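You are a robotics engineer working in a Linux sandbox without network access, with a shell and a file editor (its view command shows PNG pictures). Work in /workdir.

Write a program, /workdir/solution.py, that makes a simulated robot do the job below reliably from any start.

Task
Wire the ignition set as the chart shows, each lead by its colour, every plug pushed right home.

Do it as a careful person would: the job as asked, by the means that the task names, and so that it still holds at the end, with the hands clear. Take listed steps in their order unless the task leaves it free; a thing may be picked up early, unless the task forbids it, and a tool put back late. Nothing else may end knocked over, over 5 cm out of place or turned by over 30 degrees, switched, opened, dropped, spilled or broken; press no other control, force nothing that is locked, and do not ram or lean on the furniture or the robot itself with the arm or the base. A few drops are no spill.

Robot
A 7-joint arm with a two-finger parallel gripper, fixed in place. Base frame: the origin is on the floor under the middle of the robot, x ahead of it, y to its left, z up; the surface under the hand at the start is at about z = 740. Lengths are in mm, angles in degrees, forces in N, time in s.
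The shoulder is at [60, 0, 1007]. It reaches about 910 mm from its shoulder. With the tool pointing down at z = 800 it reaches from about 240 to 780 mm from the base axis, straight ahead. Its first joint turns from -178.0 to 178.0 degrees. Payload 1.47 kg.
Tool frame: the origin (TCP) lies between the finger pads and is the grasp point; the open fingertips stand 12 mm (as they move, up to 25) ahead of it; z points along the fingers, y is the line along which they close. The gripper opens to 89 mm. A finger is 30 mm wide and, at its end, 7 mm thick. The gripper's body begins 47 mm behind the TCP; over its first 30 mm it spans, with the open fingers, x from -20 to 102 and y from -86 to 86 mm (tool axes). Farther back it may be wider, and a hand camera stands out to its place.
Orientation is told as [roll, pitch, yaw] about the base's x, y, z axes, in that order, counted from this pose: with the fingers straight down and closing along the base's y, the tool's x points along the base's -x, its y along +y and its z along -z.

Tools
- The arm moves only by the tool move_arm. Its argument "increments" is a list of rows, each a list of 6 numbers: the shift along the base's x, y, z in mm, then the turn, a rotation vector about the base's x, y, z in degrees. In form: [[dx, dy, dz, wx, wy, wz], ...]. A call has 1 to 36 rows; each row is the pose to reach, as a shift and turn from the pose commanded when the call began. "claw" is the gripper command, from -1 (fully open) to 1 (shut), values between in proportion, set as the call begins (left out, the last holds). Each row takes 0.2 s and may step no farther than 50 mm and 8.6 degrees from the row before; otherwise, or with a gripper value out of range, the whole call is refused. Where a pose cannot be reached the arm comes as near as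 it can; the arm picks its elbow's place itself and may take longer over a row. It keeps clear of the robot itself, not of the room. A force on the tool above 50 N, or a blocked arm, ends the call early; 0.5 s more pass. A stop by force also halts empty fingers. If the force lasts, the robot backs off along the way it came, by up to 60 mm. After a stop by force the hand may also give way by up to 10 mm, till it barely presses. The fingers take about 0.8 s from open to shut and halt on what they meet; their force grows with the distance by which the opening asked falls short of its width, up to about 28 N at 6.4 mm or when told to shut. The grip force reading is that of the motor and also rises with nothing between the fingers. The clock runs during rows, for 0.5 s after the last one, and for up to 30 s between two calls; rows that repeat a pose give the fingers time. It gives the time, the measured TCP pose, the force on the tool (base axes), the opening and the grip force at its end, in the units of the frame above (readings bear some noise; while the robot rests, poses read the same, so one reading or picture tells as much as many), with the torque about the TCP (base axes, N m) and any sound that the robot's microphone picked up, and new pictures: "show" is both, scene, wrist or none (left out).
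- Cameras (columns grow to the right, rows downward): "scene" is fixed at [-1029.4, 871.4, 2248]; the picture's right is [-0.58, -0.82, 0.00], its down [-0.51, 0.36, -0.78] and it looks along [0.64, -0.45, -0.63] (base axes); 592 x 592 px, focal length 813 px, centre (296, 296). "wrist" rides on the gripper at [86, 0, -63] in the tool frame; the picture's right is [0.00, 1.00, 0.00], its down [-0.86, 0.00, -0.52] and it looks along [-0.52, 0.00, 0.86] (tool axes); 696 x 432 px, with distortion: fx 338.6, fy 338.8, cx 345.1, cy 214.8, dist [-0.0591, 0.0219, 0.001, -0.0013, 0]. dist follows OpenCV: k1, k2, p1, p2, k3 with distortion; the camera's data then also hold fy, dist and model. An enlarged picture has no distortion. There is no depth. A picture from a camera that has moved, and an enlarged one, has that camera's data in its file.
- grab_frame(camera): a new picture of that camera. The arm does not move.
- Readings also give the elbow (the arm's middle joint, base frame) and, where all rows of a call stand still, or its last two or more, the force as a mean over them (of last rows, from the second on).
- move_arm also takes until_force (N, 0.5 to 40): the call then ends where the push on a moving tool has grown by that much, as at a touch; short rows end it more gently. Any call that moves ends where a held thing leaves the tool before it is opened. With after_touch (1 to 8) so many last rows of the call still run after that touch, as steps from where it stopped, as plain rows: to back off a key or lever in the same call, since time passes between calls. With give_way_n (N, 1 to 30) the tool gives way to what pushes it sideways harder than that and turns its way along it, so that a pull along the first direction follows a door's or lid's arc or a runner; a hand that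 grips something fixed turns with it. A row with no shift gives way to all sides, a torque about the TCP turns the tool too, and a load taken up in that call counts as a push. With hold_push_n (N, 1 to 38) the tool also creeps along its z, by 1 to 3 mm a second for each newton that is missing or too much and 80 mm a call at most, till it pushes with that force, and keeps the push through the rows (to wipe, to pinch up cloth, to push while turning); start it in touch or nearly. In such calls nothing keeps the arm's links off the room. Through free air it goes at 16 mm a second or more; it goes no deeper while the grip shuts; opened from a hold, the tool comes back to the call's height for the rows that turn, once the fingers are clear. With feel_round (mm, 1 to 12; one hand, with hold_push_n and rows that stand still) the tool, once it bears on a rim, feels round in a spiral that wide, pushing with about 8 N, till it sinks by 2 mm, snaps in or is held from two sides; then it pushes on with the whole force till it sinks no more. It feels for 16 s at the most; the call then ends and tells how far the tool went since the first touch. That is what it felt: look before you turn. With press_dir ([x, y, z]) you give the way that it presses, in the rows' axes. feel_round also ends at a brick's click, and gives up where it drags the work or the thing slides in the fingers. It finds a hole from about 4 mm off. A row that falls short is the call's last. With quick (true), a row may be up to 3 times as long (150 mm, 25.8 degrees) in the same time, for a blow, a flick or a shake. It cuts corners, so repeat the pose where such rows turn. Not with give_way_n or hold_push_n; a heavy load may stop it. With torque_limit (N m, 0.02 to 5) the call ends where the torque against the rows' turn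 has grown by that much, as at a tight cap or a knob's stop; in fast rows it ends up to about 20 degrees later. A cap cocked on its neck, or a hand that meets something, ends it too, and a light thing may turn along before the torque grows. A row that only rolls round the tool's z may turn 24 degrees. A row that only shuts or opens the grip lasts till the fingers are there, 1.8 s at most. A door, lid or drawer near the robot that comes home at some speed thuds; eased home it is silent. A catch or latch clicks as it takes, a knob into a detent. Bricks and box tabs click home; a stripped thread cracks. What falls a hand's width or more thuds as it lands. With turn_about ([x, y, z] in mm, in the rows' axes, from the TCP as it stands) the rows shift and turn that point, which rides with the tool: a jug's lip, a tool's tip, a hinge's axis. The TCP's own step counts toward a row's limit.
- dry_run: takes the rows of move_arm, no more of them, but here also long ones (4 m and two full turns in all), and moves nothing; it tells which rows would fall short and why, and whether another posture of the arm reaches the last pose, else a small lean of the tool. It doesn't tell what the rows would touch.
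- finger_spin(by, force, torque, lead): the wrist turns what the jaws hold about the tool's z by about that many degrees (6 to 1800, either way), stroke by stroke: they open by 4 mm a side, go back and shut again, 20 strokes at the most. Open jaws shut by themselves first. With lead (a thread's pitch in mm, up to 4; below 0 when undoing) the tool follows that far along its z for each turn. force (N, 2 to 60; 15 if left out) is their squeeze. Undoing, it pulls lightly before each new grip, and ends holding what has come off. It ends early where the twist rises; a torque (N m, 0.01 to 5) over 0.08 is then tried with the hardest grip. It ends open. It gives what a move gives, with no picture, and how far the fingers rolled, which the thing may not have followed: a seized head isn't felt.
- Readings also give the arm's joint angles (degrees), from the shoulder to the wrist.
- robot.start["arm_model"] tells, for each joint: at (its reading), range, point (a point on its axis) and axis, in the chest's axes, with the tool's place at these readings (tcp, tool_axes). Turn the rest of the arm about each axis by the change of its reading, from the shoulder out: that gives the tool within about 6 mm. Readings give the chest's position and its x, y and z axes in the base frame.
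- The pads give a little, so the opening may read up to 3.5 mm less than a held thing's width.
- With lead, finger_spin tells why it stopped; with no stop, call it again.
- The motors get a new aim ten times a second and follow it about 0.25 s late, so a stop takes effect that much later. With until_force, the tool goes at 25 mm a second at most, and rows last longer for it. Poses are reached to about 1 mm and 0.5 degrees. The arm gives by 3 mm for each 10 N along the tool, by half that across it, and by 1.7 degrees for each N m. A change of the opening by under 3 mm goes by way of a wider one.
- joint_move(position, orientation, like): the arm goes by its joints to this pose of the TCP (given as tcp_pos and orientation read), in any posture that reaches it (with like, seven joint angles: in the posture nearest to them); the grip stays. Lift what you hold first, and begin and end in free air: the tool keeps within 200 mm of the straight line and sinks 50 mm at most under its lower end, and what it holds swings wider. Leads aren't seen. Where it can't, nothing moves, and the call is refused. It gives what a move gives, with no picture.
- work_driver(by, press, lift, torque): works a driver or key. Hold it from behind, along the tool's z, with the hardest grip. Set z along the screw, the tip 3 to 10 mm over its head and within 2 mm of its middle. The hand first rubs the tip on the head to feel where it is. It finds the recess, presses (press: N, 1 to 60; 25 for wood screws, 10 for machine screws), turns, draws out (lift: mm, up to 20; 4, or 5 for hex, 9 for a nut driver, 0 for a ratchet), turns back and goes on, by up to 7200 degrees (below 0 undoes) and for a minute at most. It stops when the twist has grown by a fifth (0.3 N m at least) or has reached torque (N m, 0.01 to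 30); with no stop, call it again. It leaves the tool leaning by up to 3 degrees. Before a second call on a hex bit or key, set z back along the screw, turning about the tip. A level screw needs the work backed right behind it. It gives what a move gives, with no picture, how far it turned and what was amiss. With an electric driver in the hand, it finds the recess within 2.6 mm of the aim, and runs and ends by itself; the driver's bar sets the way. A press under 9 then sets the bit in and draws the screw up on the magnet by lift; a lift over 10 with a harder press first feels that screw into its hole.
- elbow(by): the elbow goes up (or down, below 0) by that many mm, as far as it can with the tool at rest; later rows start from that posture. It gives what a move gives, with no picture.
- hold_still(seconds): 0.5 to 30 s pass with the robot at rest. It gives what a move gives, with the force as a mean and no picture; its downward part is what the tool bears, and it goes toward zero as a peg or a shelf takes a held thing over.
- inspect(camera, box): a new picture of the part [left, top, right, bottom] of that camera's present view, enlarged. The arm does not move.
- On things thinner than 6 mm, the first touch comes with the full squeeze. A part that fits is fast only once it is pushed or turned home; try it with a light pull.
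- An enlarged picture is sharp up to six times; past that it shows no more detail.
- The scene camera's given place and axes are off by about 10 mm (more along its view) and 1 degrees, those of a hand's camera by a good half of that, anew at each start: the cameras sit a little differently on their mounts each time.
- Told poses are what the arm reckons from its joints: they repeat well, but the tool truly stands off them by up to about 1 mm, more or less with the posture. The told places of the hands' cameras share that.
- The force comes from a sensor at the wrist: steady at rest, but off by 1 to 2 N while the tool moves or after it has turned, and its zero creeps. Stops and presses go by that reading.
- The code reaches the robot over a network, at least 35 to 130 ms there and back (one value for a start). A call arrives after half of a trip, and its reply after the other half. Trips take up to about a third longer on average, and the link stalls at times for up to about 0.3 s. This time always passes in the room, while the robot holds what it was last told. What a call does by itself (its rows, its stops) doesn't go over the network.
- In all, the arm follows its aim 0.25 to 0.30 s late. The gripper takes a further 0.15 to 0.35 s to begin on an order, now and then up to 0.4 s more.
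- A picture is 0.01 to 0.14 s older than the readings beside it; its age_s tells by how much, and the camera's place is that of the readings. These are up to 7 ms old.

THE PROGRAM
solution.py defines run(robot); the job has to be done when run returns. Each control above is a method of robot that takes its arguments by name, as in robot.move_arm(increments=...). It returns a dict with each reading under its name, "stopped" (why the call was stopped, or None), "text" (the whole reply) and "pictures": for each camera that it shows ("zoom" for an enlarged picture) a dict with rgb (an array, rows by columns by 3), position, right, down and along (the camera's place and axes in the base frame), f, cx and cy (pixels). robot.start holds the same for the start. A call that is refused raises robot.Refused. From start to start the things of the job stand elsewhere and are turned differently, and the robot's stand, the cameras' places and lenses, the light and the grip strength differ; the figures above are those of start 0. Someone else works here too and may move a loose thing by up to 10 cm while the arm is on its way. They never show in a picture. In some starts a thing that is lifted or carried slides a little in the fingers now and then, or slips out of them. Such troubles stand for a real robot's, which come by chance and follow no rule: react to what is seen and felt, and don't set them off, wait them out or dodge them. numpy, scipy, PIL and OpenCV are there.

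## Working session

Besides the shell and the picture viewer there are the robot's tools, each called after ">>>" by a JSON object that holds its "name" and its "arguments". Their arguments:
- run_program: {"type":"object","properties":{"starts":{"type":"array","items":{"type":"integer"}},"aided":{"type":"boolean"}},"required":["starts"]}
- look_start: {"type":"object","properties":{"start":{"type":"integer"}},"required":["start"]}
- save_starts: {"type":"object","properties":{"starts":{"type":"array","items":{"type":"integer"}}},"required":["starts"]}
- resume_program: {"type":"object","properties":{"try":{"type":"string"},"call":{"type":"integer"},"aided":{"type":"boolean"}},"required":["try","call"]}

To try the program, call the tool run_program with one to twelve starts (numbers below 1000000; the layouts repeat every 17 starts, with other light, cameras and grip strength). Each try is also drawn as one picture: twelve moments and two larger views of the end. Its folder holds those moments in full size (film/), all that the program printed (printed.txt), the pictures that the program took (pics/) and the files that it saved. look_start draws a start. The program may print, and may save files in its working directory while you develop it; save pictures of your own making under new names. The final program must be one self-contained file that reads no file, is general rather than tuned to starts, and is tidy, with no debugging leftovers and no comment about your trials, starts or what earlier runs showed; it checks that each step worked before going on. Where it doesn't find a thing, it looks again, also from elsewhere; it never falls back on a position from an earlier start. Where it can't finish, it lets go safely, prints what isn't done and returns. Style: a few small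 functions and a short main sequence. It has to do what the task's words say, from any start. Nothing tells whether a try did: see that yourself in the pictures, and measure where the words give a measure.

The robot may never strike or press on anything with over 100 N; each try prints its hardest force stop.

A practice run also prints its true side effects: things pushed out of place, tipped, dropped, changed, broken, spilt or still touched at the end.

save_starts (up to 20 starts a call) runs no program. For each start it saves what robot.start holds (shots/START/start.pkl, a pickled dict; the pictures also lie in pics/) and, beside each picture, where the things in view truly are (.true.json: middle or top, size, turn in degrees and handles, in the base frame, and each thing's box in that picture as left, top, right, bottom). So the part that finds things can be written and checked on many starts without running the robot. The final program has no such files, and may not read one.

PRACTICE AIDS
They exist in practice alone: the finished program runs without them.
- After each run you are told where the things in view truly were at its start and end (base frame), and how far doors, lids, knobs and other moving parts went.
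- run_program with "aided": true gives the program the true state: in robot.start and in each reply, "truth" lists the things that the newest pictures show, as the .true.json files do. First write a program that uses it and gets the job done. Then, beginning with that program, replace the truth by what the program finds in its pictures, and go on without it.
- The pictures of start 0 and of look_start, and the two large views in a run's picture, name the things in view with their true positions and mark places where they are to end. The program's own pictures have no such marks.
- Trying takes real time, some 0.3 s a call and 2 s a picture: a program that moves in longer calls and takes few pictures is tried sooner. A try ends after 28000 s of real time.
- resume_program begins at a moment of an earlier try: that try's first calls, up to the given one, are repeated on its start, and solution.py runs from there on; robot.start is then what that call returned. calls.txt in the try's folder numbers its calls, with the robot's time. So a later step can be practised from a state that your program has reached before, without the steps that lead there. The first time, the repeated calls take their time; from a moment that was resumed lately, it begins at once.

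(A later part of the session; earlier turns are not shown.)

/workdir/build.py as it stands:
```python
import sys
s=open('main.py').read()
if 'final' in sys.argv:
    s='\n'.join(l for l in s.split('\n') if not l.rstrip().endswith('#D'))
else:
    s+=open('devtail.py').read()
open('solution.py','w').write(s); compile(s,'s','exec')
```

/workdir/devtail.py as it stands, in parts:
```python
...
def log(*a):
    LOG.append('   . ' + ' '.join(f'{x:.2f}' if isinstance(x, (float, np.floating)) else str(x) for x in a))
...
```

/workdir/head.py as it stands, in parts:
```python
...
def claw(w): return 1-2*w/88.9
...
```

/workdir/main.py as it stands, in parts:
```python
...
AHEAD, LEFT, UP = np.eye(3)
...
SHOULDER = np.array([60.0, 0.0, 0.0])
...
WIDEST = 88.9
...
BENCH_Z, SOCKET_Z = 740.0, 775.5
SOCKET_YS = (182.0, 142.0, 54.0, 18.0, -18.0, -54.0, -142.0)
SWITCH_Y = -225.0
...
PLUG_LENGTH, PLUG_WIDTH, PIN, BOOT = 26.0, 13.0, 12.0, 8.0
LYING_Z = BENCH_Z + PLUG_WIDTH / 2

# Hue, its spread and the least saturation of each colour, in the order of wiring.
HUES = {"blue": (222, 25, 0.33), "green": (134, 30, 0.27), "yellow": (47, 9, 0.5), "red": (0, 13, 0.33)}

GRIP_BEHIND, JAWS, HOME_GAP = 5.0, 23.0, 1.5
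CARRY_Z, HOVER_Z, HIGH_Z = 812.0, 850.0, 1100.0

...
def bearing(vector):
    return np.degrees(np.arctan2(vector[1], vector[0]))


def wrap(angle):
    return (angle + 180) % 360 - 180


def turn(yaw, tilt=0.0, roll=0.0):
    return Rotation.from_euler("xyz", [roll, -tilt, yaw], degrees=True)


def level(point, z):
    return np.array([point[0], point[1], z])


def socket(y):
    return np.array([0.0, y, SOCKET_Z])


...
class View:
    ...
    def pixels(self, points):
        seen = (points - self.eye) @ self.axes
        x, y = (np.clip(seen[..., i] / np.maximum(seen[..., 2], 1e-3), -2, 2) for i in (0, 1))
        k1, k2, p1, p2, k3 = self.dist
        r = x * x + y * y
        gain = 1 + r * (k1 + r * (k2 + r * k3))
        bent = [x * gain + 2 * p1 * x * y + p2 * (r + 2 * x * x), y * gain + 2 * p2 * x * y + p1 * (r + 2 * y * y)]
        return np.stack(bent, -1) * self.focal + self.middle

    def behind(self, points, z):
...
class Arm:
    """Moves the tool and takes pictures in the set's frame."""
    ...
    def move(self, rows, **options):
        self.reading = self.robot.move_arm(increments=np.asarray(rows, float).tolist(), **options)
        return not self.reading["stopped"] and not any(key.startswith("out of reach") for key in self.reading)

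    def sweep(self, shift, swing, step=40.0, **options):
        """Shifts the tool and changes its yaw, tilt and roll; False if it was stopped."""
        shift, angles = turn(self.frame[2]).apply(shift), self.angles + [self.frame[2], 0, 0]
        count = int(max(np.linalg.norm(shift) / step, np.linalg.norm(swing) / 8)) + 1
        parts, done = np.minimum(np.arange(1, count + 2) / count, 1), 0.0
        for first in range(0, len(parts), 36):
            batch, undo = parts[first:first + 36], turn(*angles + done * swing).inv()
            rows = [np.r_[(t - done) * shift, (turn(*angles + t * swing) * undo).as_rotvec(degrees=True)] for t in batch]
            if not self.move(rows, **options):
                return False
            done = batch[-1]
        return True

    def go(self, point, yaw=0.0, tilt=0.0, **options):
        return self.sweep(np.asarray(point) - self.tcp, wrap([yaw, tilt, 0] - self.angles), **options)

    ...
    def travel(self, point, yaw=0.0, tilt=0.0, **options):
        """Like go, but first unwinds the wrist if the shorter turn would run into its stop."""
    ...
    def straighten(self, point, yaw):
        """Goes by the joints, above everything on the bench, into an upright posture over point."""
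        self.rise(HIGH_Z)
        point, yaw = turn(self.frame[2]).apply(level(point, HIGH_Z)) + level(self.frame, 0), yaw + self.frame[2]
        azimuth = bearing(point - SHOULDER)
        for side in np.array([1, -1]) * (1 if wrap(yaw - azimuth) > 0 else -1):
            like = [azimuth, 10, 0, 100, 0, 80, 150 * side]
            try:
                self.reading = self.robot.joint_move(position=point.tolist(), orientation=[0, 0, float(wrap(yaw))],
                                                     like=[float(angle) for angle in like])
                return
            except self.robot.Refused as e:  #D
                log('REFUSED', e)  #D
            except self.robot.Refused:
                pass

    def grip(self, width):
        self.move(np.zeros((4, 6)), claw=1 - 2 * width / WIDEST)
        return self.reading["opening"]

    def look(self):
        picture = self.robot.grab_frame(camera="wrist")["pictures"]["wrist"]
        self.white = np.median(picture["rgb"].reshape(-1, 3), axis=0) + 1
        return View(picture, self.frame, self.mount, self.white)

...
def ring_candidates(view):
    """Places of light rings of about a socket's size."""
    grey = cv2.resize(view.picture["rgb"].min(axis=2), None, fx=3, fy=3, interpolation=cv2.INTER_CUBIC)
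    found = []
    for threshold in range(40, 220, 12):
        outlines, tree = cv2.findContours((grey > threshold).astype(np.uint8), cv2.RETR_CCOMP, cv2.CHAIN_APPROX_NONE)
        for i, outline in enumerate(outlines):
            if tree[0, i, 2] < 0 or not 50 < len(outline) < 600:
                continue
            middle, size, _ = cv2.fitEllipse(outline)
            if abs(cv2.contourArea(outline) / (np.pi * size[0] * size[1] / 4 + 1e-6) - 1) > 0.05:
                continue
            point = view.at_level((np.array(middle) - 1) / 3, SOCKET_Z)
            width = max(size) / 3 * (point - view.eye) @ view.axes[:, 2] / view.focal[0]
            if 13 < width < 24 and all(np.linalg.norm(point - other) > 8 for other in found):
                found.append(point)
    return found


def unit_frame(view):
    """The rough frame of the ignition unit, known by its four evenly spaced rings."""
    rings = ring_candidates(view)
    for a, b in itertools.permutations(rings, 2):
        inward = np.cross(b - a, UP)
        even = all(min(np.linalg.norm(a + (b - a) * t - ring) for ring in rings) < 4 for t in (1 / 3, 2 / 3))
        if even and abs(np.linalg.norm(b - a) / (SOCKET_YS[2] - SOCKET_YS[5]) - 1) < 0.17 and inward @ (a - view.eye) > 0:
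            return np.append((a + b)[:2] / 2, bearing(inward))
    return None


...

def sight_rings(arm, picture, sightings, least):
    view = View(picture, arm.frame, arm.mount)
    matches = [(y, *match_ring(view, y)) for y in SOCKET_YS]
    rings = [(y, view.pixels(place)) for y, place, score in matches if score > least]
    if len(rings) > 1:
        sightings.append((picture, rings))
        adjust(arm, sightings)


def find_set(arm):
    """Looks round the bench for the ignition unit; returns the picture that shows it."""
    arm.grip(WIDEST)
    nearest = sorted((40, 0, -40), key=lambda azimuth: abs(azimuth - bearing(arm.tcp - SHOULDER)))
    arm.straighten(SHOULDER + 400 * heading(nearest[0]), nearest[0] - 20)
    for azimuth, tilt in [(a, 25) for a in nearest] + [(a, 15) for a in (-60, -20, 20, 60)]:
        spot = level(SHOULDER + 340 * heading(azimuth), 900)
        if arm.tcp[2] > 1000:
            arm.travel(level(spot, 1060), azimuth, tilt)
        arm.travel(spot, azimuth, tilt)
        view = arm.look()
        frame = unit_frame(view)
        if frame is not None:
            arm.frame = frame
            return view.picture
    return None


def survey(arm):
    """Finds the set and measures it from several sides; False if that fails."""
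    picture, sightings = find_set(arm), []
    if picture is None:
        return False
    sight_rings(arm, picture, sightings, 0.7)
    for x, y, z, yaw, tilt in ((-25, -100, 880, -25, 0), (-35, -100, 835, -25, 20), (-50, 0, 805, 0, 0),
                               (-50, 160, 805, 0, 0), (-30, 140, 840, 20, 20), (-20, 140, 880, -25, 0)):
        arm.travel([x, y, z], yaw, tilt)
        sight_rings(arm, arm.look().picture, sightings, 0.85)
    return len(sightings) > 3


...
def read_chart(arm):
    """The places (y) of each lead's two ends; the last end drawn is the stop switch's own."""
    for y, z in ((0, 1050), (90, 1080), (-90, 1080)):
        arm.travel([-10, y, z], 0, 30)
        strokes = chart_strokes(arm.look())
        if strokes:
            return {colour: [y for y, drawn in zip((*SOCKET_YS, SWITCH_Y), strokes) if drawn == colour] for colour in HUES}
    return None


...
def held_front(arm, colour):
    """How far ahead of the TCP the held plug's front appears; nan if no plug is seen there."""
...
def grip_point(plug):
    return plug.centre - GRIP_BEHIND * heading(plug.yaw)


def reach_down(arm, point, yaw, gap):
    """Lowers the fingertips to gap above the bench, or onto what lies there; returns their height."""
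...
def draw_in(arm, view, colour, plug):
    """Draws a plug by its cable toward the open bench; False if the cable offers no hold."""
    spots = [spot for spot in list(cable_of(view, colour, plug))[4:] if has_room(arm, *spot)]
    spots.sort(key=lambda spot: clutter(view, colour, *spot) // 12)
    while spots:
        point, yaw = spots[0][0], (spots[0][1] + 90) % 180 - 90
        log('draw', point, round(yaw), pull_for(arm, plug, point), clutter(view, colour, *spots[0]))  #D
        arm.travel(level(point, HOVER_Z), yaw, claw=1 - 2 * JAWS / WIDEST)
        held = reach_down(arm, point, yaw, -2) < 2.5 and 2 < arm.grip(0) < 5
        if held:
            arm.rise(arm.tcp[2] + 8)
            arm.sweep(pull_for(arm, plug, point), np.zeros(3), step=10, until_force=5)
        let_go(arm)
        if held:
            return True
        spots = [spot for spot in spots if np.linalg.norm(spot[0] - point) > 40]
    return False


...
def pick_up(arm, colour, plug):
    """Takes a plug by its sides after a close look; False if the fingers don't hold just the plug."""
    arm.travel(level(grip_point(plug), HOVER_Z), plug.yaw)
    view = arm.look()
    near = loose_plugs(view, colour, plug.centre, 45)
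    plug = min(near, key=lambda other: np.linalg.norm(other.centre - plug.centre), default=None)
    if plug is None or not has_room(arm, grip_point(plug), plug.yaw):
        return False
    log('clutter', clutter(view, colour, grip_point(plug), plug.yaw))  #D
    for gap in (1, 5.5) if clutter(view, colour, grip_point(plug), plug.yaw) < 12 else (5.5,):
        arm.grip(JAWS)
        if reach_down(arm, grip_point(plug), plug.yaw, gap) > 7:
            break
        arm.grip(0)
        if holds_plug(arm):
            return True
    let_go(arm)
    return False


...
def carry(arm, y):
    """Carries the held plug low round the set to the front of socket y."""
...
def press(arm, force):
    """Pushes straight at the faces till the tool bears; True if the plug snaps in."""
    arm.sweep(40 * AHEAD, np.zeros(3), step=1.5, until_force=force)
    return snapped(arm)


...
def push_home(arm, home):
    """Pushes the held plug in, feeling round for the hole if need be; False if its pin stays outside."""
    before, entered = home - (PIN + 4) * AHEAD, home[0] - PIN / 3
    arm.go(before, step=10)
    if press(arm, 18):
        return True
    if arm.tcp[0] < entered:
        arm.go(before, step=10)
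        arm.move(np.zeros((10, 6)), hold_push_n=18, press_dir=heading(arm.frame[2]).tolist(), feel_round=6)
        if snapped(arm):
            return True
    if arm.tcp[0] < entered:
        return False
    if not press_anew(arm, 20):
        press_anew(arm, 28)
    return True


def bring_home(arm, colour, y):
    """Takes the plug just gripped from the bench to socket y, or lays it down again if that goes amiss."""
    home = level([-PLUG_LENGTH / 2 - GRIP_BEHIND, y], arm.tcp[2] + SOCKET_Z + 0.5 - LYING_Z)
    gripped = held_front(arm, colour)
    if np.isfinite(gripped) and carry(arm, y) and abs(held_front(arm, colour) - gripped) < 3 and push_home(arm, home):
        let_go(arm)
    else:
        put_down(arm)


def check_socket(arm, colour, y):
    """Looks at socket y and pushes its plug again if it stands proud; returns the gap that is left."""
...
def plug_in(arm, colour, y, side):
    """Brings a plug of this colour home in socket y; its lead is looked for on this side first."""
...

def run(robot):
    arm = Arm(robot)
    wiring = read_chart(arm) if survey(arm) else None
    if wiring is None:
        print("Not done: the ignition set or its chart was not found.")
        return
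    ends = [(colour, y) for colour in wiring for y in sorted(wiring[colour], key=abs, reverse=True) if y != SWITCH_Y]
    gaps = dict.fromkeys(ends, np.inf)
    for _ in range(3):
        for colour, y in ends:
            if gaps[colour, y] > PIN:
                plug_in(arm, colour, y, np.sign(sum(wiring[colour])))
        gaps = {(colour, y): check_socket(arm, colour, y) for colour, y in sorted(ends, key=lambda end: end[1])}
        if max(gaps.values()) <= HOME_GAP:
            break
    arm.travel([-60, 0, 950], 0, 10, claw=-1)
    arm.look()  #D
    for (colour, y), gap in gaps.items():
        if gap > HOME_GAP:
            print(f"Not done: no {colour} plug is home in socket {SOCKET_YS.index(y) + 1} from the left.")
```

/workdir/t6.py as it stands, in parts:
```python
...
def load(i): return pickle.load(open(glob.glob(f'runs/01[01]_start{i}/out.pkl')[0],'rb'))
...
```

>>> {"name": "run_program", "arguments": {"starts": [1,2,4,6,9,10,15], "aided": true}}

```text
start 1: the program ran to its end; ended at 396 s after 248 calls; force stops 0; side effects: none; picture: runs/015_start1/film.png
truly, at the start (base frame, mm): red lead middle [156.0, 641.0, 743.0]; red plug middle [235.0, 731.0, 746.0], turned -54.0 degrees; red plug middle [266.0, 689.0, 746.0], turned -54.0 degrees; blue lead middle [196.0, 539.0, 743.0]; blue plug middle [278.0, 626.0, 746.0], turned -56.0 degrees; blue plug middle [307.0, 583.0, 746.0], turned -56.0 degrees; yellow lead middle [620.0, 20.0, 742.0]; yellow plug middle [675.0, 126.0, 746.0], turned -40.0 degrees; yellow plug middle [715.0, 93.0, 746.0], turned -40.0 degrees; green lead middle [598.0, 157.0, 745.0]; green plug middle [718.0, 240.0, 746.0], turned -50.0 degrees
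truly, at the end (base frame, mm): red lead middle [324.0, 370.0, 760.0]; red plug middle [461.0, 362.0, 775.0], turned -45.0 degrees; red plug middle [320.0, 503.0, 776.0], turned -45.0 degrees; blue lead middle [309.0, 363.0, 758.0]; blue plug middle [410.0, 413.0, 775.0], turned -45.0 degrees; blue plug middle [348.0, 475.0, 776.0], turned -45.0 degrees; yellow lead middle [446.0, 227.0, 759.0]; yellow plug middle [549.0, 274.0, 776.0], turned -45.0 degrees; yellow plug middle [486.0, 336.0, 776.0], turned -45.0 degrees; green lead middle [487.0, 280.0, 765.0]; green plug middle [435.0, 387.0, 776.0], turned -45.0 degrees; wiring chart middle [604.0, 667.0, 873.0], turned -60.0 degrees
truly, parts that move: brown mailer right inner wall turns from 90 (shut) to 0 (open) degrees: -0 at the start, -0 to -0 on the way, -0 at the end; brown mailer right wall top turns from 90 (shut) to 0 (open) degrees: -0 at the start, -0 to -0 on the way, -0 at the end; brown mailer right outer wall turns from 90 (shut) to 0 (open) degrees: -0 at the start, -0 to -0 on the way, -0 at the end; brown mailer right back ear turns from 90 (shut) to 0 (open) degrees: 0 at the start, 0 to 0 on the way, 0 at the end; brown mailer right front ear turns from 90 (shut) to 0 (open) degrees: -0 at the start, -0 to -0 on the way, -0 at the end

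start 2: the program ran to its end; ended at 369 s after 232 calls; force stops 0; side effects: none; picture: runs/015_start2/film.png
truly, at the start (base frame, mm): red lead middle [515.0, 207.0, 743.0]; red plug middle [634.0, 224.0, 746.0], turned -94.0 degrees; red plug middle [630.0, 173.0, 746.0], turned -94.0 degrees; blue lead middle [305.0, 161.0, 743.0]; blue plug middle [423.0, 138.0, 746.0], turned -113.0 degrees; blue plug middle [403.0, 91.0, 746.0], turned -113.0 degrees; yellow lead middle [311.0, -524.0, 743.0]; yellow plug middle [422.0, -479.0, 746.0], turned -80.0 degrees; yellow plug middle [431.0, -530.0, 746.0], turned -80.0 degrees; green lead middle [371.0, -357.0, 745.0]; green plug middle [502.0, -379.0, 746.0], turned -86.0 degrees
truly, at the end (base frame, mm): red lead middle [341.0, -18.0, 762.0]; red plug middle [431.0, -120.0, 775.0], turned -90.0 degrees; red plug middle [432.0, 80.0, 776.0], turned -90.0 degrees; blue lead middle [324.0, -12.0, 759.0]; blue plug middle [432.0, -48.0, 776.0], turned -90.0 degrees; blue plug middle [432.0, 40.0, 776.0], turned -90.0 degrees; yellow lead middle [326.0, -214.0, 759.0]; yellow plug middle [432.0, -244.0, 776.0], turned -90.0 degrees; yellow plug middle [432.0, -156.0, 776.0], turned -90.0 degrees; green lead middle [370.0, -213.0, 765.0]; green plug middle [432.0, -84.0, 776.0], turned -90.0 degrees; wiring chart middle [675.0, -106.0, 873.0], turned -96.0 degrees
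truly, parts that move: brown mailer right inner wall turns from 90 (shut) to 0 (open) degrees: -0 at the start, -0 to -0 on the way, -0 at the end; brown mailer right wall top turns from 90 (shut) to 0 (open) degrees: -0 at the start, -0 to -0 on the way, -0 at the end; brown mailer right outer wall turns from 90 (shut) to 0 (open) degrees: -0 at the start, -0 to -0 on the way, -0 at the end; brown mailer right back ear turns from 90 (shut) to 0 (open) degrees: 0 at the start, 0 to 0 on the way, 0 at the end; brown mailer right front ear turns from 90 (shut) to 0 (open) degrees: -0 at the start, -0 to -0 on the way, -0 at the end; brown mailer right lid wing turns from 90 (shut) to 0 (open) degrees: 0 at the start, 0 to 0 on the way, 0 at the end

start 4: the program ran to its end; ended at 432 s after 255 calls; force stops 0; side effects: none; picture: runs/015_start4/film.png
truly, at the start (base frame, mm): red lead middle [719.0, -24.0, 743.0]; red plug middle [785.0, -126.0, 746.0], turned -163.0 degrees; red plug middle [736.0, -141.0, 746.0], turned -163.0 degrees; blue lead middle [468.0, -3.0, 743.0]; blue plug middle [586.0, -27.0, 746.0], turned -114.0 degrees; blue plug middle [565.0, -74.0, 746.0], turned -114.0 degrees; yellow lead middle [161.0, -570.0, 743.0]; yellow plug middle [268.0, -623.0, 746.0], turned -129.0 degrees; yellow plug middle [235.0, -663.0, 746.0], turned -129.0 degrees; green lead middle [154.0, -392.0, 745.0]; green plug middle [225.0, -527.0, 746.0], turned -137.0 degrees; wiring chart middle [596.0, -420.0, 873.0], turned -143.0 degrees
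truly, at the end (base frame, mm): red lead middle [371.0, -113.0, 763.0]; red plug middle [362.0, -249.0, 776.0], turned -135.0 degrees; red plug middle [503.0, -107.0, 776.0], turned -135.0 degrees; blue lead middle [363.0, -95.0, 759.0]; blue plug middle [413.0, -198.0, 776.0], turned -135.0 degrees; blue plug middle [475.0, -135.0, 776.0], turned -135.0 degrees; yellow lead middle [226.0, -234.0, 759.0]; yellow plug middle [274.0, -336.0, 776.0], turned -135.0 degrees; yellow plug middle [336.0, -274.0, 776.0], turned -135.0 degrees; green lead middle [263.0, -271.0, 767.0]; green plug middle [387.0, -223.0, 776.0], turned -135.0 degrees; wiring chart middle [596.0, -420.0, 873.0], turned -143.0 degrees
truly, parts that move: brown mailer right inner wall turns from 90 (shut) to 0 (open) degrees: -0 at the start, -0 to -0 on the way, -0 at the end; brown mailer right wall top turns from 90 (shut) to 0 (open) degrees: -0 at the start, -0 to -0 on the way, -0 at the end; brown mailer right outer wall turns from 90 (shut) to 0 (open) degrees: -0 at the start, -0 to -0 on the way, -0 at the end; brown mailer right front ear turns from 90 (shut) to 0 (open) degrees: -0 at the start, -0 to -0 on the way, -0 at the end; brown mailer right back ear turns from 90 (shut) to 0 (open) degrees: 0 at the start, 0 to 0 on the way, 0 at the end; brown mailer right lid wing turns from 90 (shut) to 0 (open) degrees: 0 at the start, 0 to 0 on the way, 0 at the end

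start 6: the program ran to its end; ended at 393 s after 245 calls; force stops 0; side effects: none; picture: runs/015_start6/film.png
truly, at the start (base frame, mm): red lead middle [110.0, 547.0, 743.0]; red plug middle [105.0, 668.0, 746.0], turned -13.0 degrees; red plug middle [156.0, 657.0, 746.0], turned -11.0 degrees; blue lead middle [91.0, 475.0, 744.0]; blue plug middle [167.0, 566.0, 747.0], turned -52.0 degrees; blue plug middle [201.0, 526.0, 746.0], turned -50.0 degrees; yellow lead middle [663.0, -6.0, 743.0]; yellow plug middle [654.0, 114.0, 746.0], turned -8.0 degrees; yellow plug middle [706.0, 106.0, 746.0], turned -8.0 degrees; green lead middle [498.0, 126.0, 745.0]; green plug middle [622.0, 213.0, 746.0], turned -48.0 degrees
truly, at the end (base frame, mm): red lead middle [219.0, 335.0, 762.0]; red plug middle [355.0, 326.0, 776.0], turned -45.0 degrees; red plug middle [213.0, 468.0, 776.0], turned -45.0 degrees; blue lead middle [203.0, 327.0, 759.0]; blue plug middle [304.0, 377.0, 776.0], turned -45.0 degrees; blue plug middle [242.0, 439.0, 776.0], turned -44.0 degrees; yellow lead middle [351.0, 183.0, 759.0]; yellow plug middle [443.0, 239.0, 776.0], turned -45.0 degrees; yellow plug middle [380.0, 301.0, 776.0], turned -44.0 degrees; green lead middle [379.0, 220.0, 766.0]; green plug middle [329.0, 352.0, 776.0], turned -44.0 degrees; wiring chart middle [479.0, 614.0, 873.0], turned -44.0 degrees
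truly, parts that move: brown mailer right inner wall turns from 90 (shut) to 0 (open) degrees: -0 at the start, -0 to -0 on the way, -0 at the end; brown mailer right wall top turns from 90 (shut) to 0 (open) degrees: -0 at the start, -0 to -0 on the way, -0 at the end; brown mailer right outer wall turns from 90 (shut) to 0 (open) degrees: -0 at the start, -0 to -0 on the way, -0 at the end; brown mailer right front ear turns from 90 (shut) to 0 (open) degrees: -0 at the start, -0 to -0 on the way, -0 at the end; brown mailer right back ear turns from 90 (shut) to 0 (open) degrees: 0 at the start, 0 to 0 on the way, 0 at the end; brown mailer right lid wing turns from 90 (shut) to 0 (open) degrees: 0 at the start, 0 to 0 on the way, 0 at the end

start 9: the program ran to its end; ended at 453 s after 285 calls; force stops 0; side effects: none; picture: runs/015_start9/film.png
truly, at the start (base frame, mm): red lead middle [140.0, 652.0, 743.0]; red plug middle [235.0, 731.0, 746.0], turned -71.0 degrees; red plug middle [252.0, 682.0, 746.0], turned -71.0 degrees; blue lead middle [203.0, 417.0, 743.0]; blue plug middle [218.0, 536.0, 746.0], turned -20.0 degrees; blue plug middle [267.0, 518.0, 746.0], turned -20.0 degrees; yellow lead middle [672.0, 161.0, 743.0]; yellow plug middle [749.0, 252.0, 746.0], turned -53.0 degrees; yellow plug middle [780.0, 211.0, 746.0], turned -53.0 degrees; green lead middle [567.0, 117.0, 746.0]; green plug middle [701.0, 185.0, 746.0], turned -46.0 degrees
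truly, at the end (base frame, mm): red lead middle [289.0, 337.0, 762.0]; red plug middle [426.0, 326.0, 776.0], turned -45.0 degrees; red plug middle [284.0, 468.0, 776.0], turned -45.0 degrees; blue lead middle [270.0, 330.0, 758.0]; blue plug middle [375.0, 377.0, 776.0], turned -45.0 degrees; blue plug middle [312.0, 440.0, 776.0], turned -45.0 degrees; yellow lead middle [409.0, 193.0, 757.0]; yellow plug middle [513.0, 239.0, 775.0], turned -45.0 degrees; yellow plug middle [451.0, 301.0, 776.0], turned -45.0 degrees; green lead middle [448.0, 229.0, 765.0]; green plug middle [400.0, 351.0, 776.0], turned -43.0 degrees; wiring chart middle [624.0, 563.0, 873.0], turned -42.0 degrees
truly, parts that move: brown mailer right inner wall turns from 90 (shut) to 0 (open) degrees: 0 at the start, 0 to 0 on the way, 0 at the end; brown mailer right wall top turns from 90 (shut) to 0 (open) degrees: -0 at the start, -0 to -0 on the way, 0 at the end; brown mailer right outer wall turns from 90 (shut) to 0 (open) degrees: -0 at the start, -0 to -0 on the way, -0 at the end; brown mailer right back ear turns from 90 (shut) to 0 (open) degrees: 0 at the start, 0 to 0 on the way, 0 at the end; brown mailer right front ear turns from 90 (shut) to 0 (open) degrees: -0 at the start, -0 to -0 on the way, -0 at the end; brown mailer right lid wing turns from 90 (shut) to 0 (open) degrees: 0 at the start, 0 to 0 on the way, 0 at the end

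start 10: the program ran to its end; ended at 431 s after 263 calls; force stops 0; side effects: none; picture: runs/015_start10/film.png
truly, at the start (base frame, mm): red lead middle [178.0, 589.0, 743.0]; red plug middle [201.0, 707.0, 746.0], turned -23.0 degrees; red plug middle [248.0, 687.0, 746.0], turned -23.0 degrees; blue lead middle [247.0, 562.0, 743.0]; blue plug middle [293.0, 673.0, 746.0], turned -35.0 degrees; blue plug middle [335.0, 643.0, 746.0], turned -35.0 degrees; yellow lead middle [670.0, 0.0, 743.0]; yellow plug middle [682.0, 119.0, 746.0], turned -19.0 degrees; yellow plug middle [732.0, 102.0, 746.0], turned -19.0 degrees; green lead middle [541.0, 94.0, 745.0]; green plug middle [663.0, 190.0, 746.0], turned -39.0 degrees; brown mailer right inner wall middle [8.0, 625.0, 741.0], turned to -0.0 degrees (shut 90.0, open 0.0); brown mailer right wall top middle [-16.0, 649.0, 741.0], turned to -0.0 degrees (shut 90.0, open 0.0); brown mailer right outer wall middle [-40.0, 674.0, 741.0], turned to -0.0 degrees (shut 90.0, open 0.0); brake pad box middle [113.0, 707.0, 749.0], turned 48.0 degrees; brown mailer right back ear middle [9.0, 740.0, 741.0], turned to 0.0 degrees (shut 90.0, open 0.0)
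truly, at the end (base frame, mm): red lead middle [255.0, 298.0, 764.0]; red plug middle [390.0, 291.0, 776.0], turned -45.0 degrees; red plug middle [249.0, 432.0, 776.0], turned -45.0 degrees; blue lead middle [232.0, 302.0, 757.0]; blue plug middle [339.0, 342.0, 776.0], turned -44.0 degrees; blue plug middle [277.0, 404.0, 776.0], turned -45.0 degrees; yellow lead middle [384.0, 148.0, 759.0]; yellow plug middle [478.0, 203.0, 776.0], turned -45.0 degrees; yellow plug middle [416.0, 266.0, 776.0], turned -45.0 degrees; green lead middle [412.0, 183.0, 768.0]; green plug middle [365.0, 316.0, 776.0], turned -45.0 degrees; wiring chart middle [565.0, 517.0, 873.0], turned -38.0 degrees
truly, parts that move: brown mailer right inner wall turns from 90 (shut) to 0 (open) degrees: -0 at the start, -0 to -0 on the way, -0 at the end; brown mailer right wall top turns from 90 (shut) to 0 (open) degrees: -0 at the start, -0 to -0 on the way, -0 at the end; brown mailer right outer wall turns from 90 (shut) to 0 (open) degrees: -0 at the start, -0 to -0 on the way, -0 at the end; brown mailer right back ear turns from 90 (shut) to 0 (open) degrees: 0 at the start, 0 to 0 on the way, 0 at the end; brown mailer right front ear turns from 90 (shut) to 0 (open) degrees: -0 at the start, -0 to -0 on the way, -0 at the end

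start 15: the program ran to its end; ended at 386 s after 249 calls; force stops 0; side effects: none; picture: runs/015_start15/film.png
truly, at the start (base frame, mm): red lead middle [172.0, 666.0, 743.0]; red plug middle [207.0, 781.0, 746.0], turned -29.0 degrees; red plug middle [252.0, 756.0, 746.0], turned -29.0 degrees; blue lead middle [216.0, 548.0, 743.0]; blue plug middle [248.0, 656.0, 746.0], turned -18.0 degrees; blue plug middle [298.0, 641.0, 746.0], turned -18.0 degrees; yellow lead middle [572.0, 22.0, 743.0]; yellow plug middle [636.0, 123.0, 746.0], turned -45.0 degrees; yellow plug middle [673.0, 86.0, 746.0], turned -45.0 degrees; green lead middle [512.0, 147.0, 745.0]; green plug middle [626.0, 214.0, 746.0], turned -40.0 degrees; wiring chart middle [606.0, 534.0, 873.0], turned -48.0 degrees
truly, at the end (base frame, mm): red lead middle [255.0, 370.0, 762.0]; red plug middle [390.0, 362.0, 776.0], turned -45.0 degrees; red plug middle [249.0, 503.0, 776.0], turned -45.0 degrees; blue lead middle [237.0, 363.0, 758.0]; blue plug middle [339.0, 413.0, 776.0], turned -45.0 degrees; blue plug middle [277.0, 475.0, 776.0], turned -45.0 degrees; yellow lead middle [380.0, 222.0, 759.0]; yellow plug middle [478.0, 274.0, 776.0], turned -45.0 degrees; yellow plug middle [416.0, 336.0, 776.0], turned -45.0 degrees; green lead middle [412.0, 254.0, 767.0]; green plug middle [365.0, 387.0, 776.0], turned -45.0 degrees; wiring chart middle [606.0, 534.0, 873.0], turned -48.0 degrees
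truly, parts that move: brown mailer right inner wall turns from 90 (shut) to 0 (open) degrees: -0 at the start, -0 to -0 on the way, -0 at the end; brown mailer right wall top turns from 90 (shut) to 0 (open) degrees: -0 at the start, -0 to -0 on the way, -0 at the end; brown mailer right outer wall turns from 90 (shut) to 0 (open) degrees: -0 at the start, -0 to -0 on the way, -0 at the end; brown mailer right back ear turns from 90 (shut) to 0 (open) degrees: 0 at the start, 0 to 0 on the way, 0 at the end; brown mailer right front ear turns from 90 (shut) to 0 (open) degrees: -0 at the start, -0 to -0 on the way, -0 at the end
```

```bash
cd /workdir; python summ.py 015
```

```text
1 J D P ok P ok D P ok P ok P ok D P MISS[-22.5 182.5 793. ]@185 ok D P ok | gaps 14 -1.28 0.27 
10 J D(c20) D P ok P(c165) ok D P ok J D P SLID[-0.6, 1.4]@153 ok P SLID[-0.3, -1.4]@175 ok D P ok P ok | gaps 14 -0.6 0.44 
15 J D D P(c38) ok P ok D P ok P ok P ok D P ok P ok | gaps 14 -0.47 -0.2 
2 J P ok P ok D P ok P ok P ok J D P ok P ok | gaps 14 -0.88 0.15 
4 J D P ok P ok D P ok J D P ok P ok D P ok J P ok | gaps 14 -1.25 -0.49 
6 J D P ok P(c30) ok D P ok J P ok P MISS[-24.8 -52.1 796.3]@154 ok J D P ok P ok | gaps 14 -1.24 0.05 
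9 J D P ok P ok D P ok D D P ok P ok D D P SLID[0.3, 1.4]@221 ok D P ok | gaps 14 -0.36 0.91 
```

View /workdir/runs/015_start9/film.png

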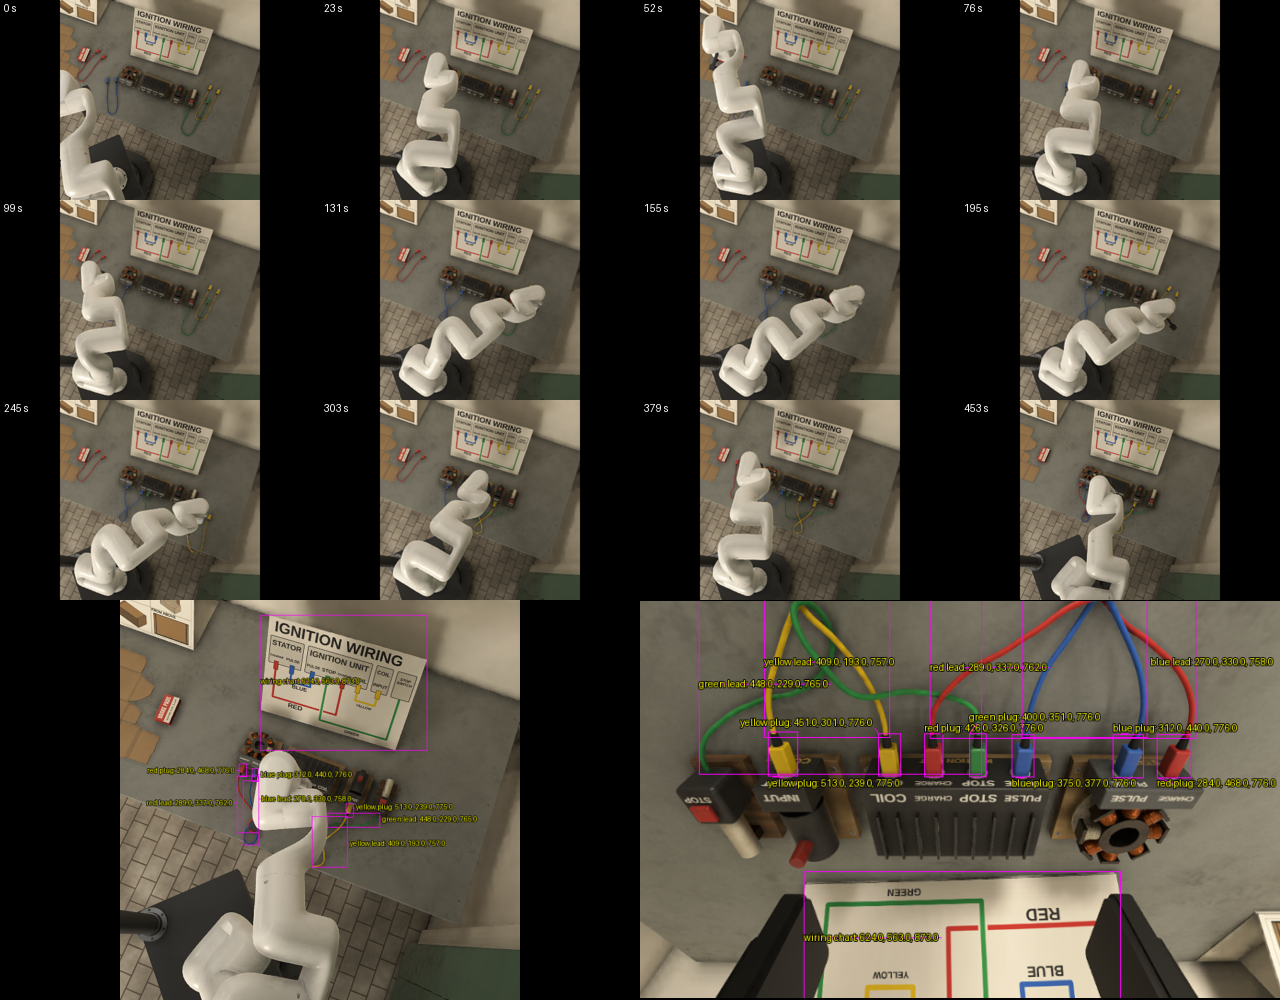

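```bash
cd /workdir && grep -A14 -B8 '^185 ' runs/015_start1/log.txt | cut -c1-200; echo; grep -A10 -B8 '^154 ' runs/015_start6/log.txt | cut -c1-200
```

```text
   . held [-6.1 26.1] 323
179 t298 move_5 -> [33.5 328.6 811.9] y-9 t0 F[0 0 0] o13.2 J[71 48 4 72 -3 60 -141] 
180 t300 move_6 -> [-75. 267.7 812.1] y-0 t-0 F[0 0 0] o13.2 J[66 25 8 111 -5 44 -148] 
181 t302 move_5 -> [-74.8 181.4 812.2] y0 t-0 F[0 0 0] o13.2 J[60 19 5 120 -3 41 -158] 
182 t303 move_3 -> [-44.9 182.3 812.1] y0 t-0 F[0 0 0] o13.2 J[59 24 5 113 -3 44 -159] 
183 inspect #39 r[-37.3 181.6 791. ] y-0 t102
   . held [-9.5 25.6] 352
184 t304 move_4 -> [-33.5 181.5 795. ] y0 t-0 F[0 0 0] o13.2 J[59 27 5 110 -3 42 -159] 
185 t308 move_28 until=18 -> [-22.5 182.5 793. ] y0 t-0 F[1 0 -3] o12.8 J[58 30 5 107 -4 44 -160] STOP stopped in row 15: the force on the tool changed by as much as was ask {'stopped in row 15': "the
   . push [-22.5 182.5 793. ] None
186 t309 move_3 -> [-33.7 181.8 797.5] y0 t0 F[0 0 0] o12.8 J[58 27 6 111 -4 42 -159] 
187 t314 move_10 hold_=18 feel_=6 -> [-15.2 182.3 797.9] y0 t-9 F[0 0 0] o12.8 J[56 36 7 95 -2 58 -161] STOP stopped in row 10: it sank and bears again, or is held from two sides; {'the tool went sinc
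   . push [-15.2 182.3 797.9] snap
188 t316 move_4 claw=0.48 -> [-15.3 182.4 797.9] y0 t-9 F[0 0 0] o22.8 J[56 36 7 95 -2 58 -161] 
189 t318 move_3 -> [-14.9 182.7 850.5] y0 t-9 F[0 0 0] o22.8 J[56 31 8 93 -2 65 -161] 
190 t319 move_2 -> [-15. 182.6 850.1] y0 t-9 F[0 0 0] o22.8 J[56 31 8 93 -2 65 -161] 
191 t320 move_3 -> [-20.3 181.7 859.7] y0 t0 F[0 0 0] o22.8 J[56 23 8 105 -4 52 -159] 
192 inspect #40 r[-11.1 180.9 776. ] y-0 t90
   . gap red 182.00 -0.22 -0.07 0.02
193 t322 move_2 claw=-1 -> [-20.1 181.7 859.8] y0 t0 F[0 0 0] o88.8 J[56 23 8 105 -4 52 -159] 
194 t324 move_7 -> [-29.9 320.7 1010.6] y-0 t-10 F[0 0 0] o88.8 J[66 39 14 55 -3 96 -147] 
195 grab_frame #41 r[-11.1 180.9 776. ] y-0 t90 r[73.2 392.2 746. ] y23 t90
   . blob red [49.6 482.4] -89 err -0.20 0.44 boot 0.87 False

   . held [-7.3 24.8] 322
148 t243 move_5 -> [27.9 -381.5 812.3] y-34 t-0 F[0 0 0] o12.7 J[21 34 -14 97 10 50 172] 
149 t245 move_7 -> [-75.6 -300.2 812. ] y-0 t-0 F[0 1 0] o13.2 J[21 12 -11 131 4 38 142] 
150 t248 move_11 -> [-74.9 -53.8 811.6] y-0 t-0 F[0 1 0] o13.2 J[-20 -2 63 148 4 34 175] 
151 t249 move_3 -> [-44.6 -54.1 812.3] y-0 t-0 F[0 1 0] o13.2 J[-63 -14 107 141 22 37 162] 
152 inspect #34 y[-39.9 -54.1 792. ] y0 t90
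   . held [-8. 24.1] 317
153 t250 move_3 -> [-33.9 -53.4 795.3] y-0 t-0 F[0 1 0] o13.2 J[-72 -19 116 138 29 37 157] 
154 t254 move_28 until=18 -> [-24.8 -52.1 796.3] y0 t-0 F[-2 1 3] o12.7 J[-74 -21 118 136 31 38 155] STOP stopped in row 13: the force on the tool changed by as much as was ask {'stopped in row 13': "
   . push [-24.8 -52.1 796.3] None
155 t255 move_2 -> [-33.3 -55.9 795.3] y0 t0 F[0 0 0] o12.7 J[-71 -19 116 138 30 36 156] 
156 t260 move_10 hold_=18 feel_=6 -> [-16.5 -52.3 796.9] y1 t-2 F[-1 0 0] o12.7 J[-75 -24 119 132 32 42 154] STOP stopped in row 10: it sank and bears again, or is held from two sides; {'the tool went
   . push [-16.5 -52.3 796.9] snap
157 t262 move_4 claw=0.48 -> [-16.5 -52.3 796.9] y1 t-2 F[0 0 0] o23.2 J[-76 -24 119 132 32 43 154] 
158 t264 move_3 -> [-16. -52.6 849.8] y1 t-2 F[0 0 0] o22.7 J[-64 -18 106 131 23 49 160] 
159 t265 move_2 -> [-16.2 -52.8 850.8] y1 t-2 F[0 0 0] o23.2 J[-64 -17 105 131 23 49 161] 
160 t266 move_2 -> [-19.9 -53.6 859.3] y0 t-0 F[0 0 0] o23.2 J[-55 -16 97 133 21 47 162] 
161 inspect #35 y[-12.3 -52. 776. ] y1 t89
   . gap yellow -54.00 -1.22 -0.94 0.40
```

```bash
cd /workdir && cat > moved.py <<'E'
import sys,glob,pickle,re
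import numpy as np
for run in sys.argv[1:]:
  for d in sorted(glob.glob(f'runs/{run}_start*')):
    P=pickle.load(open(d+'/out.pkl','rb')); L=open(d+'/log.txt').read().split('\n')
    grips=[int(l.split()[0]) for l in L if 'claw=1 ' in l]
    out=[]
    for i,(a,b) in enumerate(zip(P,P[1:])):
        if i<9 or any(a['n']-1<=g<=b['n'] for g in grips) or a['opening']<20 or not a['truth']: continue
        for c in ('red','blue','green','yellow'):
            A=[t[1] for t in a['truth'] if t[0]==c and t[1][2]<760]; B=[t[1] for t in b['truth'] if t[0]==c and t[1][2]<760]
            if A and B:
                m=min(np.linalg.norm(x-y) for x in A for y in B)
                if m>4 and (len(A)==2 or len(B)==2 or m<110): out.append(f"{c}{m:.0f}@{b['n']}")
    print(d,out)
E
python moved.py 012 013 014 015
```

```text
runs/012_start3 []
runs/013_start0 []
runs/013_start12 []
runs/013_start14 []
runs/013_start5 []
runs/013_start7 []
runs/013_start8 []
runs/014_start11 []
runs/014_start12 []
runs/014_start13 []
runs/014_start16 []
runs/014_start5 []
runs/014_start8 []
runs/015_start1 []
runs/015_start10 []
runs/015_start15 []
runs/015_start2 []
runs/015_start4 []
runs/015_start6 []
runs/015_start9 []
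```

```bash
cd /workdir && ls shots/1 shots/1/pics; cat > moved2.py <<'E'
import sys,glob,pickle,re,json
import numpy as np
from scipy.spatial.transform import Rotation as R
for run in sys.argv[1:]:
  for d in sorted(glob.glob(f'runs/{run}_start*')):
    n=int(d.split('start')[1])%17
    T=[]
    for f in glob.glob(f'shots/{n}/pics/*.true.json'):
        j=json.load(open(f)); T+=[(t['name'].split()[0],np.array(t['centre'],float)) for t in (j['things'] if isinstance(j,dict) else j) if t['name'].endswith('plug')]
    P=pickle.load(open(d+'/out.pkl','rb')); seen={}; 
    for i,p in enumerate(P):
        for c,pos,_,_ in p['truth']:
            b=R.from_euler('z',p['frame'][2],degrees=True).apply(pos)+[*p['frame'][:2],0]
            ds=[np.linalg.norm(b-x) for k,x in T if k==c]
            if ds: seen.setdefault(c,{}).setdefault(i,[]).append(min(ds))
    print(d,{c:[(i,round(min(x))) for i,x in v.items()][:1]+[(i,round(min(x))) for i,x in v.items() if min(x)>3][:1] for c,v in seen.items()})
E
python moved2.py 013 014 015
```

```text
shots/1:
pics
start.pkl

shots/1/pics:
000_scene.json
000_scene.png
000_scene.true.json
000_wrist.json
000_wrist.png
000_wrist.true.json
runs/013_start0 {'red': [(0, 0), (4, 3)], 'blue': [(0, 0), (18, 113)], 'yellow': [(0, 0), (4, 3)]}
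runs/013_start12 {'red': [(0, 0), (2, 269)], 'blue': [(0, 0), (2, 175)], 'yellow': [(0, 0), (2, 283)], 'green': [(0, 0), (2, 254)]}
runs/013_start14 {'red': [(0, 0), (1, 266)], 'blue': [(0, 0), (4, 194)], 'yellow': [(0, 0), (1, 238)], 'green': [(0, 0), (1, 216)]}
runs/013_start5 {'red': [(0, 0), (1, 286)], 'blue': [(0, 0), (1, 202)], 'yellow': [(0, 0), (1, 277)], 'green': [(0, 0), (1, 229)]}
runs/013_start7 {'red': [(0, 0), (2, 280)], 'blue': [(0, 0), (2, 199)], 'yellow': [(0, 0), (2, 273)], 'green': [(0, 0), (2, 218)]}
runs/013_start8 {'red': [(0, 0), (6, 270)], 'blue': [(0, 0), (6, 238)], 'yellow': [(0, 0), (6, 269)], 'green': [(0, 0), (6, 239)]}
runs/014_start11 {'red': [(0, 0), (18, 31)], 'blue': [(0, 0), (18, 94)], 'yellow': [(0, 0), (33, 121)], 'green': [(0, 0), (26, 100)]}
runs/014_start12 {'red': [(0, 0), (45, 3)], 'blue': [(0, 0), (10, 14)], 'yellow': [(0, 0), (27, 121)], 'green': [(0, 0), (21, 89)]}
runs/014_start13 {'red': [(0, 0), (45, 4)], 'blue': [(0, 0), (10, 118)], 'yellow': [(0, 0), (29, 49)], 'green': [(0, 0), (22, 100)]}
runs/014_start16 {'red': [(0, 0), (45, 122)], 'blue': [(0, 0), (9, 21)], 'yellow': [(0, 0), (20, 35)], 'green': [(0, 0), (20, 131)]}
runs/014_start5 {'red': [(0, 0), (35, 105)], 'blue': [(0, 0), (11, 3)], 'yellow': [(0, 0), (27, 17)], 'green': [(0, 0), (19, 103)]}
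runs/014_start8 {'red': [(0, 0), (41, 6)], 'blue': [(0, 0), (14, 19)], 'yellow': [(0, 0), (31, 27)], 'green': [(0, 0), (23, 130)]}
runs/015_start1 {'red': [(0, 0), (39, 19)], 'blue': [(0, 0), (12, 4)], 'yellow': [(0, 0), (28, 6)], 'green': [(0, 0), (20, 115)]}
runs/015_start10 {'red': [(0, 0), (38, 99)], 'blue': [(0, 0), (9, 144)], 'yellow': [(0, 0), (30, 31)], 'green': [(0, 0), (21, 133)]}
runs/015_start15 {'red': [(0, 0), (37, 115)], 'blue': [(0, 0), (9, 122)], 'yellow': [(0, 0), (29, 16)], 'green': [(0, 0), (21, 95)]}
runs/015_start2 {'red': [(0, 0), (36, 113)], 'blue': [(0, 0), (17, 66)], 'yellow': [(0, 0), (28, 25)], 'green': [(0, 0), (20, 95)]}
runs/015_start4 {'red': [(0, 0), (37, 96)], 'blue': [(0, 0), (9, 5)], 'yellow': [(0, 0), (26, 112)], 'green': [(0, 0), (20, 50)]}
runs/015_start6 {'red': [(0, 0), (37, 3)], 'blue': [(0, 0), (17, 4)], 'yellow': [(0, 0), (29, 17)], 'green': [(0, 0), (21, 127)]}
runs/015_start9 {'red': [(0, 0), (42, 50)], 'blue': [(0, 0), (9, 21)], 'yellow': [(0, 0), (26, 127)], 'green': [(0, 0), (20, 48)]}
```

```bash
cd /workdir && cp main.py main_015.py && python - <<'E'
s=open('main.py').read()
def rep(a,b):
    global s
    assert s.count(a)==1,(s.count(a),a)
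    s=s.replace(a,b)
rep('''GRIP_BEHIND, JAWS, HOME_GAP = 5.0, 23.0, 1.5
''','''# The handling: the grip's place behind a plug's centre, the opening round it, heights of the TCP.
GRIP_BEHIND, JAWS = 5.0, 23.0
''')
rep('''LYING_Z = BENCH_Z + PLUG_WIDTH / 2
''','''LYING_Z = BENCH_Z + PLUG_WIDTH / 2
HOME_GAP = 1.5
''')
rep('''        bent = [x * gain + 2 * p1 * x * y + p2 * (r + 2 * x * x), y * gain + 2 * p2 * x * y + p1 * (r + 2 * y * y)]
''','''        bent = [x * gain + 2 * p1 * x * y + p2 * (r + 2 * x * x),
                y * gain + 2 * p2 * x * y + p1 * (r + 2 * y * y)]
''')
rep('''            batch, undo = parts[first:first + 36], turn(*angles + done * swing).inv()
            rows = [np.r_[(t - done) * shift, (turn(*angles + t * swing) * undo).as_rotvec(degrees=True)] for t in batch]
            if not self.move(rows, **options):
''','''            batch, undo = parts[first:first + 36], turn(*angles + done * swing).inv()
            turns = [(turn(*angles + t * swing) * undo).as_rotvec(degrees=True) for t in batch]
            if not self.move(np.c_[np.outer(batch - done, shift), turns], **options):
''')
rep('''        point, yaw = turn(self.frame[2]).apply(level(point, HIGH_Z)) + level(self.frame, 0), yaw + self.frame[2]
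        azimuth = bearing(point - SHOULDER)
        for side in np.array([1, -1]) * (1 if wrap(yaw - azimuth) > 0 else -1):
            like = [azimuth, 10, 0, 100, 0, 80, 150 * side]
            try:
                self.reading = self.robot.joint_move(position=point.tolist(), orientation=[0, 0, float(wrap(yaw))],
                                                     like=[float(angle) for angle in like])
                return
            except self.robot.Refused as e:  #D
                log('REFUSED', e)  #D
            except self.robot.Refused:
                pass
''','''        point = turn(self.frame[2]).apply(level(point, HIGH_Z)) + level(self.frame, 0)
        yaw, azimuth = float(wrap(yaw + self.frame[2])), float(bearing(point - SHOULDER))
        for roll in (150, -150) if wrap(yaw - azimuth) > 0 else (-150, 150):
            try:
                self.reading = self.robot.joint_move(position=point.tolist(), orientation=[0, 0, yaw],
                                                     like=[azimuth, 10, 0, 100, 0, 80, roll])
                return
            except self.robot.Refused as e:  #D
                log('REFUSED', e)  #D
            except self.robot.Refused:
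                continue
''')
rep('''        self.move(np.zeros((4, 6)), claw=1 - 2 * width / WIDEST)
''','''        self.move(np.zeros((4, 6)), claw=claw(width))
''')
s=s.replace("claw=1 - 2 * JAWS / WIDEST","claw=claw(JAWS)").replace("claw=-1","claw=claw(WIDEST)")
rep('''def socket(y):
''','''def claw(width):
    return 1 - 2 * width / WIDEST


def socket(y):
''')
rep('''        outlines, tree = cv2.findContours((grey > threshold).astype(np.uint8), cv2.RETR_CCOMP, cv2.CHAIN_APPROX_NONE)
''','''        light = (grey > threshold).astype(np.uint8)
        outlines, tree = cv2.findContours(light, cv2.RETR_CCOMP, cv2.CHAIN_APPROX_NONE)
''')
rep('''        inward = np.cross(b - a, UP)
''','''        inward, scale = np.cross(b - a, UP), np.linalg.norm(b - a) / (SOCKET_YS[2] - SOCKET_YS[5])
''')
rep('''        if even and abs(np.linalg.norm(b - a) / (SOCKET_YS[2] - SOCKET_YS[5]) - 1) < 0.17 and inward @ (a - view.eye) > 0:
''','''        if even and abs(scale - 1) < 0.17 and inward @ (a - view.eye) > 0:
''')
rep('''def sight_rings(arm, picture, sightings, least):
''','''def sight_rings(arm, picture, sightings, least):
    """Adds the rings that match well in this picture to the sightings, and fits anew."""
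''')
rep('''    arm.grip(WIDEST)
    nearest =''','''    arm.frame, arm.mount = np.zeros(3), np.zeros(6)
    arm.grip(WIDEST)
    nearest =''')
rep('''        arm.travel([x, y, z], yaw, tilt)
        sight_rings(arm, arm.look().picture, sightings, 0.85)
''','''        arm.travel([x, y, z], yaw, tilt)
        sight_rings(arm, arm.look().picture, sightings, 0.85)
''')
rep('''            return {colour: [y for y, drawn in zip((*SOCKET_YS, SWITCH_Y), strokes) if drawn == colour] for colour in HUES}
''','''            ends = list(zip(strokes, (*SOCKET_YS, SWITCH_Y)))
            return {colour: [y for drawn, y in ends if drawn == colour] for colour in HUES}
''')
rep('''    for y, z in ((0, 1050), (90, 1080), (-90, 1080)):
        arm.travel([-10, y, z], 0, 30)
''','''    for spot in ((-10, 0, 1050), (-10, 90, 1080), (-10, -90, 1080)):
        arm.travel(spot, 0, 30)
''')
rep('''        arm.travel(level(point, HOVER_Z), yaw, claw=claw(JAWS))
        held = reach_down(arm, point, yaw, -2) < 2.5 and 2 < arm.grip(0) < 5
''','''        over = arm.travel(level(point, HOVER_Z), yaw, claw=claw(JAWS))
        held = over and reach_down(arm, point, yaw, -2) < 2.5 and 2 < arm.grip(0) < 5
''')
rep('''    arm.travel(level(grip_point(plug), HOVER_Z), plug.yaw)
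    view = arm.look()
''','''    if not arm.travel(level(grip_point(plug), HOVER_Z), plug.yaw):
        return False
    view = arm.look()
''')
rep('''    arm.go(before, step=10)
    if press(arm, 18):
''','''    if not arm.go(before, step=4, until_force=8):
        return False
    if press(arm, 18):
''')
rep('''    if np.isfinite(gripped) and carry(arm, y) and abs(held_front(arm, colour) - gripped) < 3 and push_home(arm, home):
''','''    arrived = np.isfinite(gripped) and carry(arm, y) and abs(held_front(arm, colour) - gripped) < 3
    if arrived and push_home(arm, home):
''')
a=s.index('def run(robot)')
s=s[:a]+'''def wire(arm, wiring):
    """Plugs in every lead and then checks all sockets again; returns the ends that aren't home."""
    ends = [(colour, y) for colour in wiring for y in sorted(wiring[colour], key=abs, reverse=True) if y != SWITCH_Y]
    gaps = dict.fromkeys(ends, np.inf)
    for _ in range(3):
        for colour, y in ends:
            if gaps[colour, y] > PIN:
                plug_in(arm, colour, y, np.sign(sum(wiring[colour])))
        gaps = {(colour, y): check_socket(arm, colour, y) for colour, y in sorted(ends, key=lambda end: end[1])}
        if max(gaps.values()) <= HOME_GAP:
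            break
    return [end for end in ends if gaps[end] > HOME_GAP]


def run(robot):
    arm = Arm(robot)
    wiring = read_chart(arm) if any(survey(arm) for _ in range(2)) else None
    if wiring is None:
        print("Not done: no lead is wired, as the ignition set or its chart was not found.")
        return
    for colour, y in wire(arm, wiring):
        print(f"Not done: no {colour} plug is home in socket {SOCKET_YS.index(y) + 1} from the left.")
    arm.travel([-60, 0, 950], 0, 10, claw=claw(WIDEST))
    arm.look()  #D
'''
open('main.py','w').write(s)
E
python build.py final; awk 'length>118{print FILENAME": "FNR": "length}' solution.py; wc solution.py; python -m pyflakes solution.py 2>&1 | head; python build.py
```

```text
  645  3573 28382 solution.py
python3.13: No module named pyflakes
```

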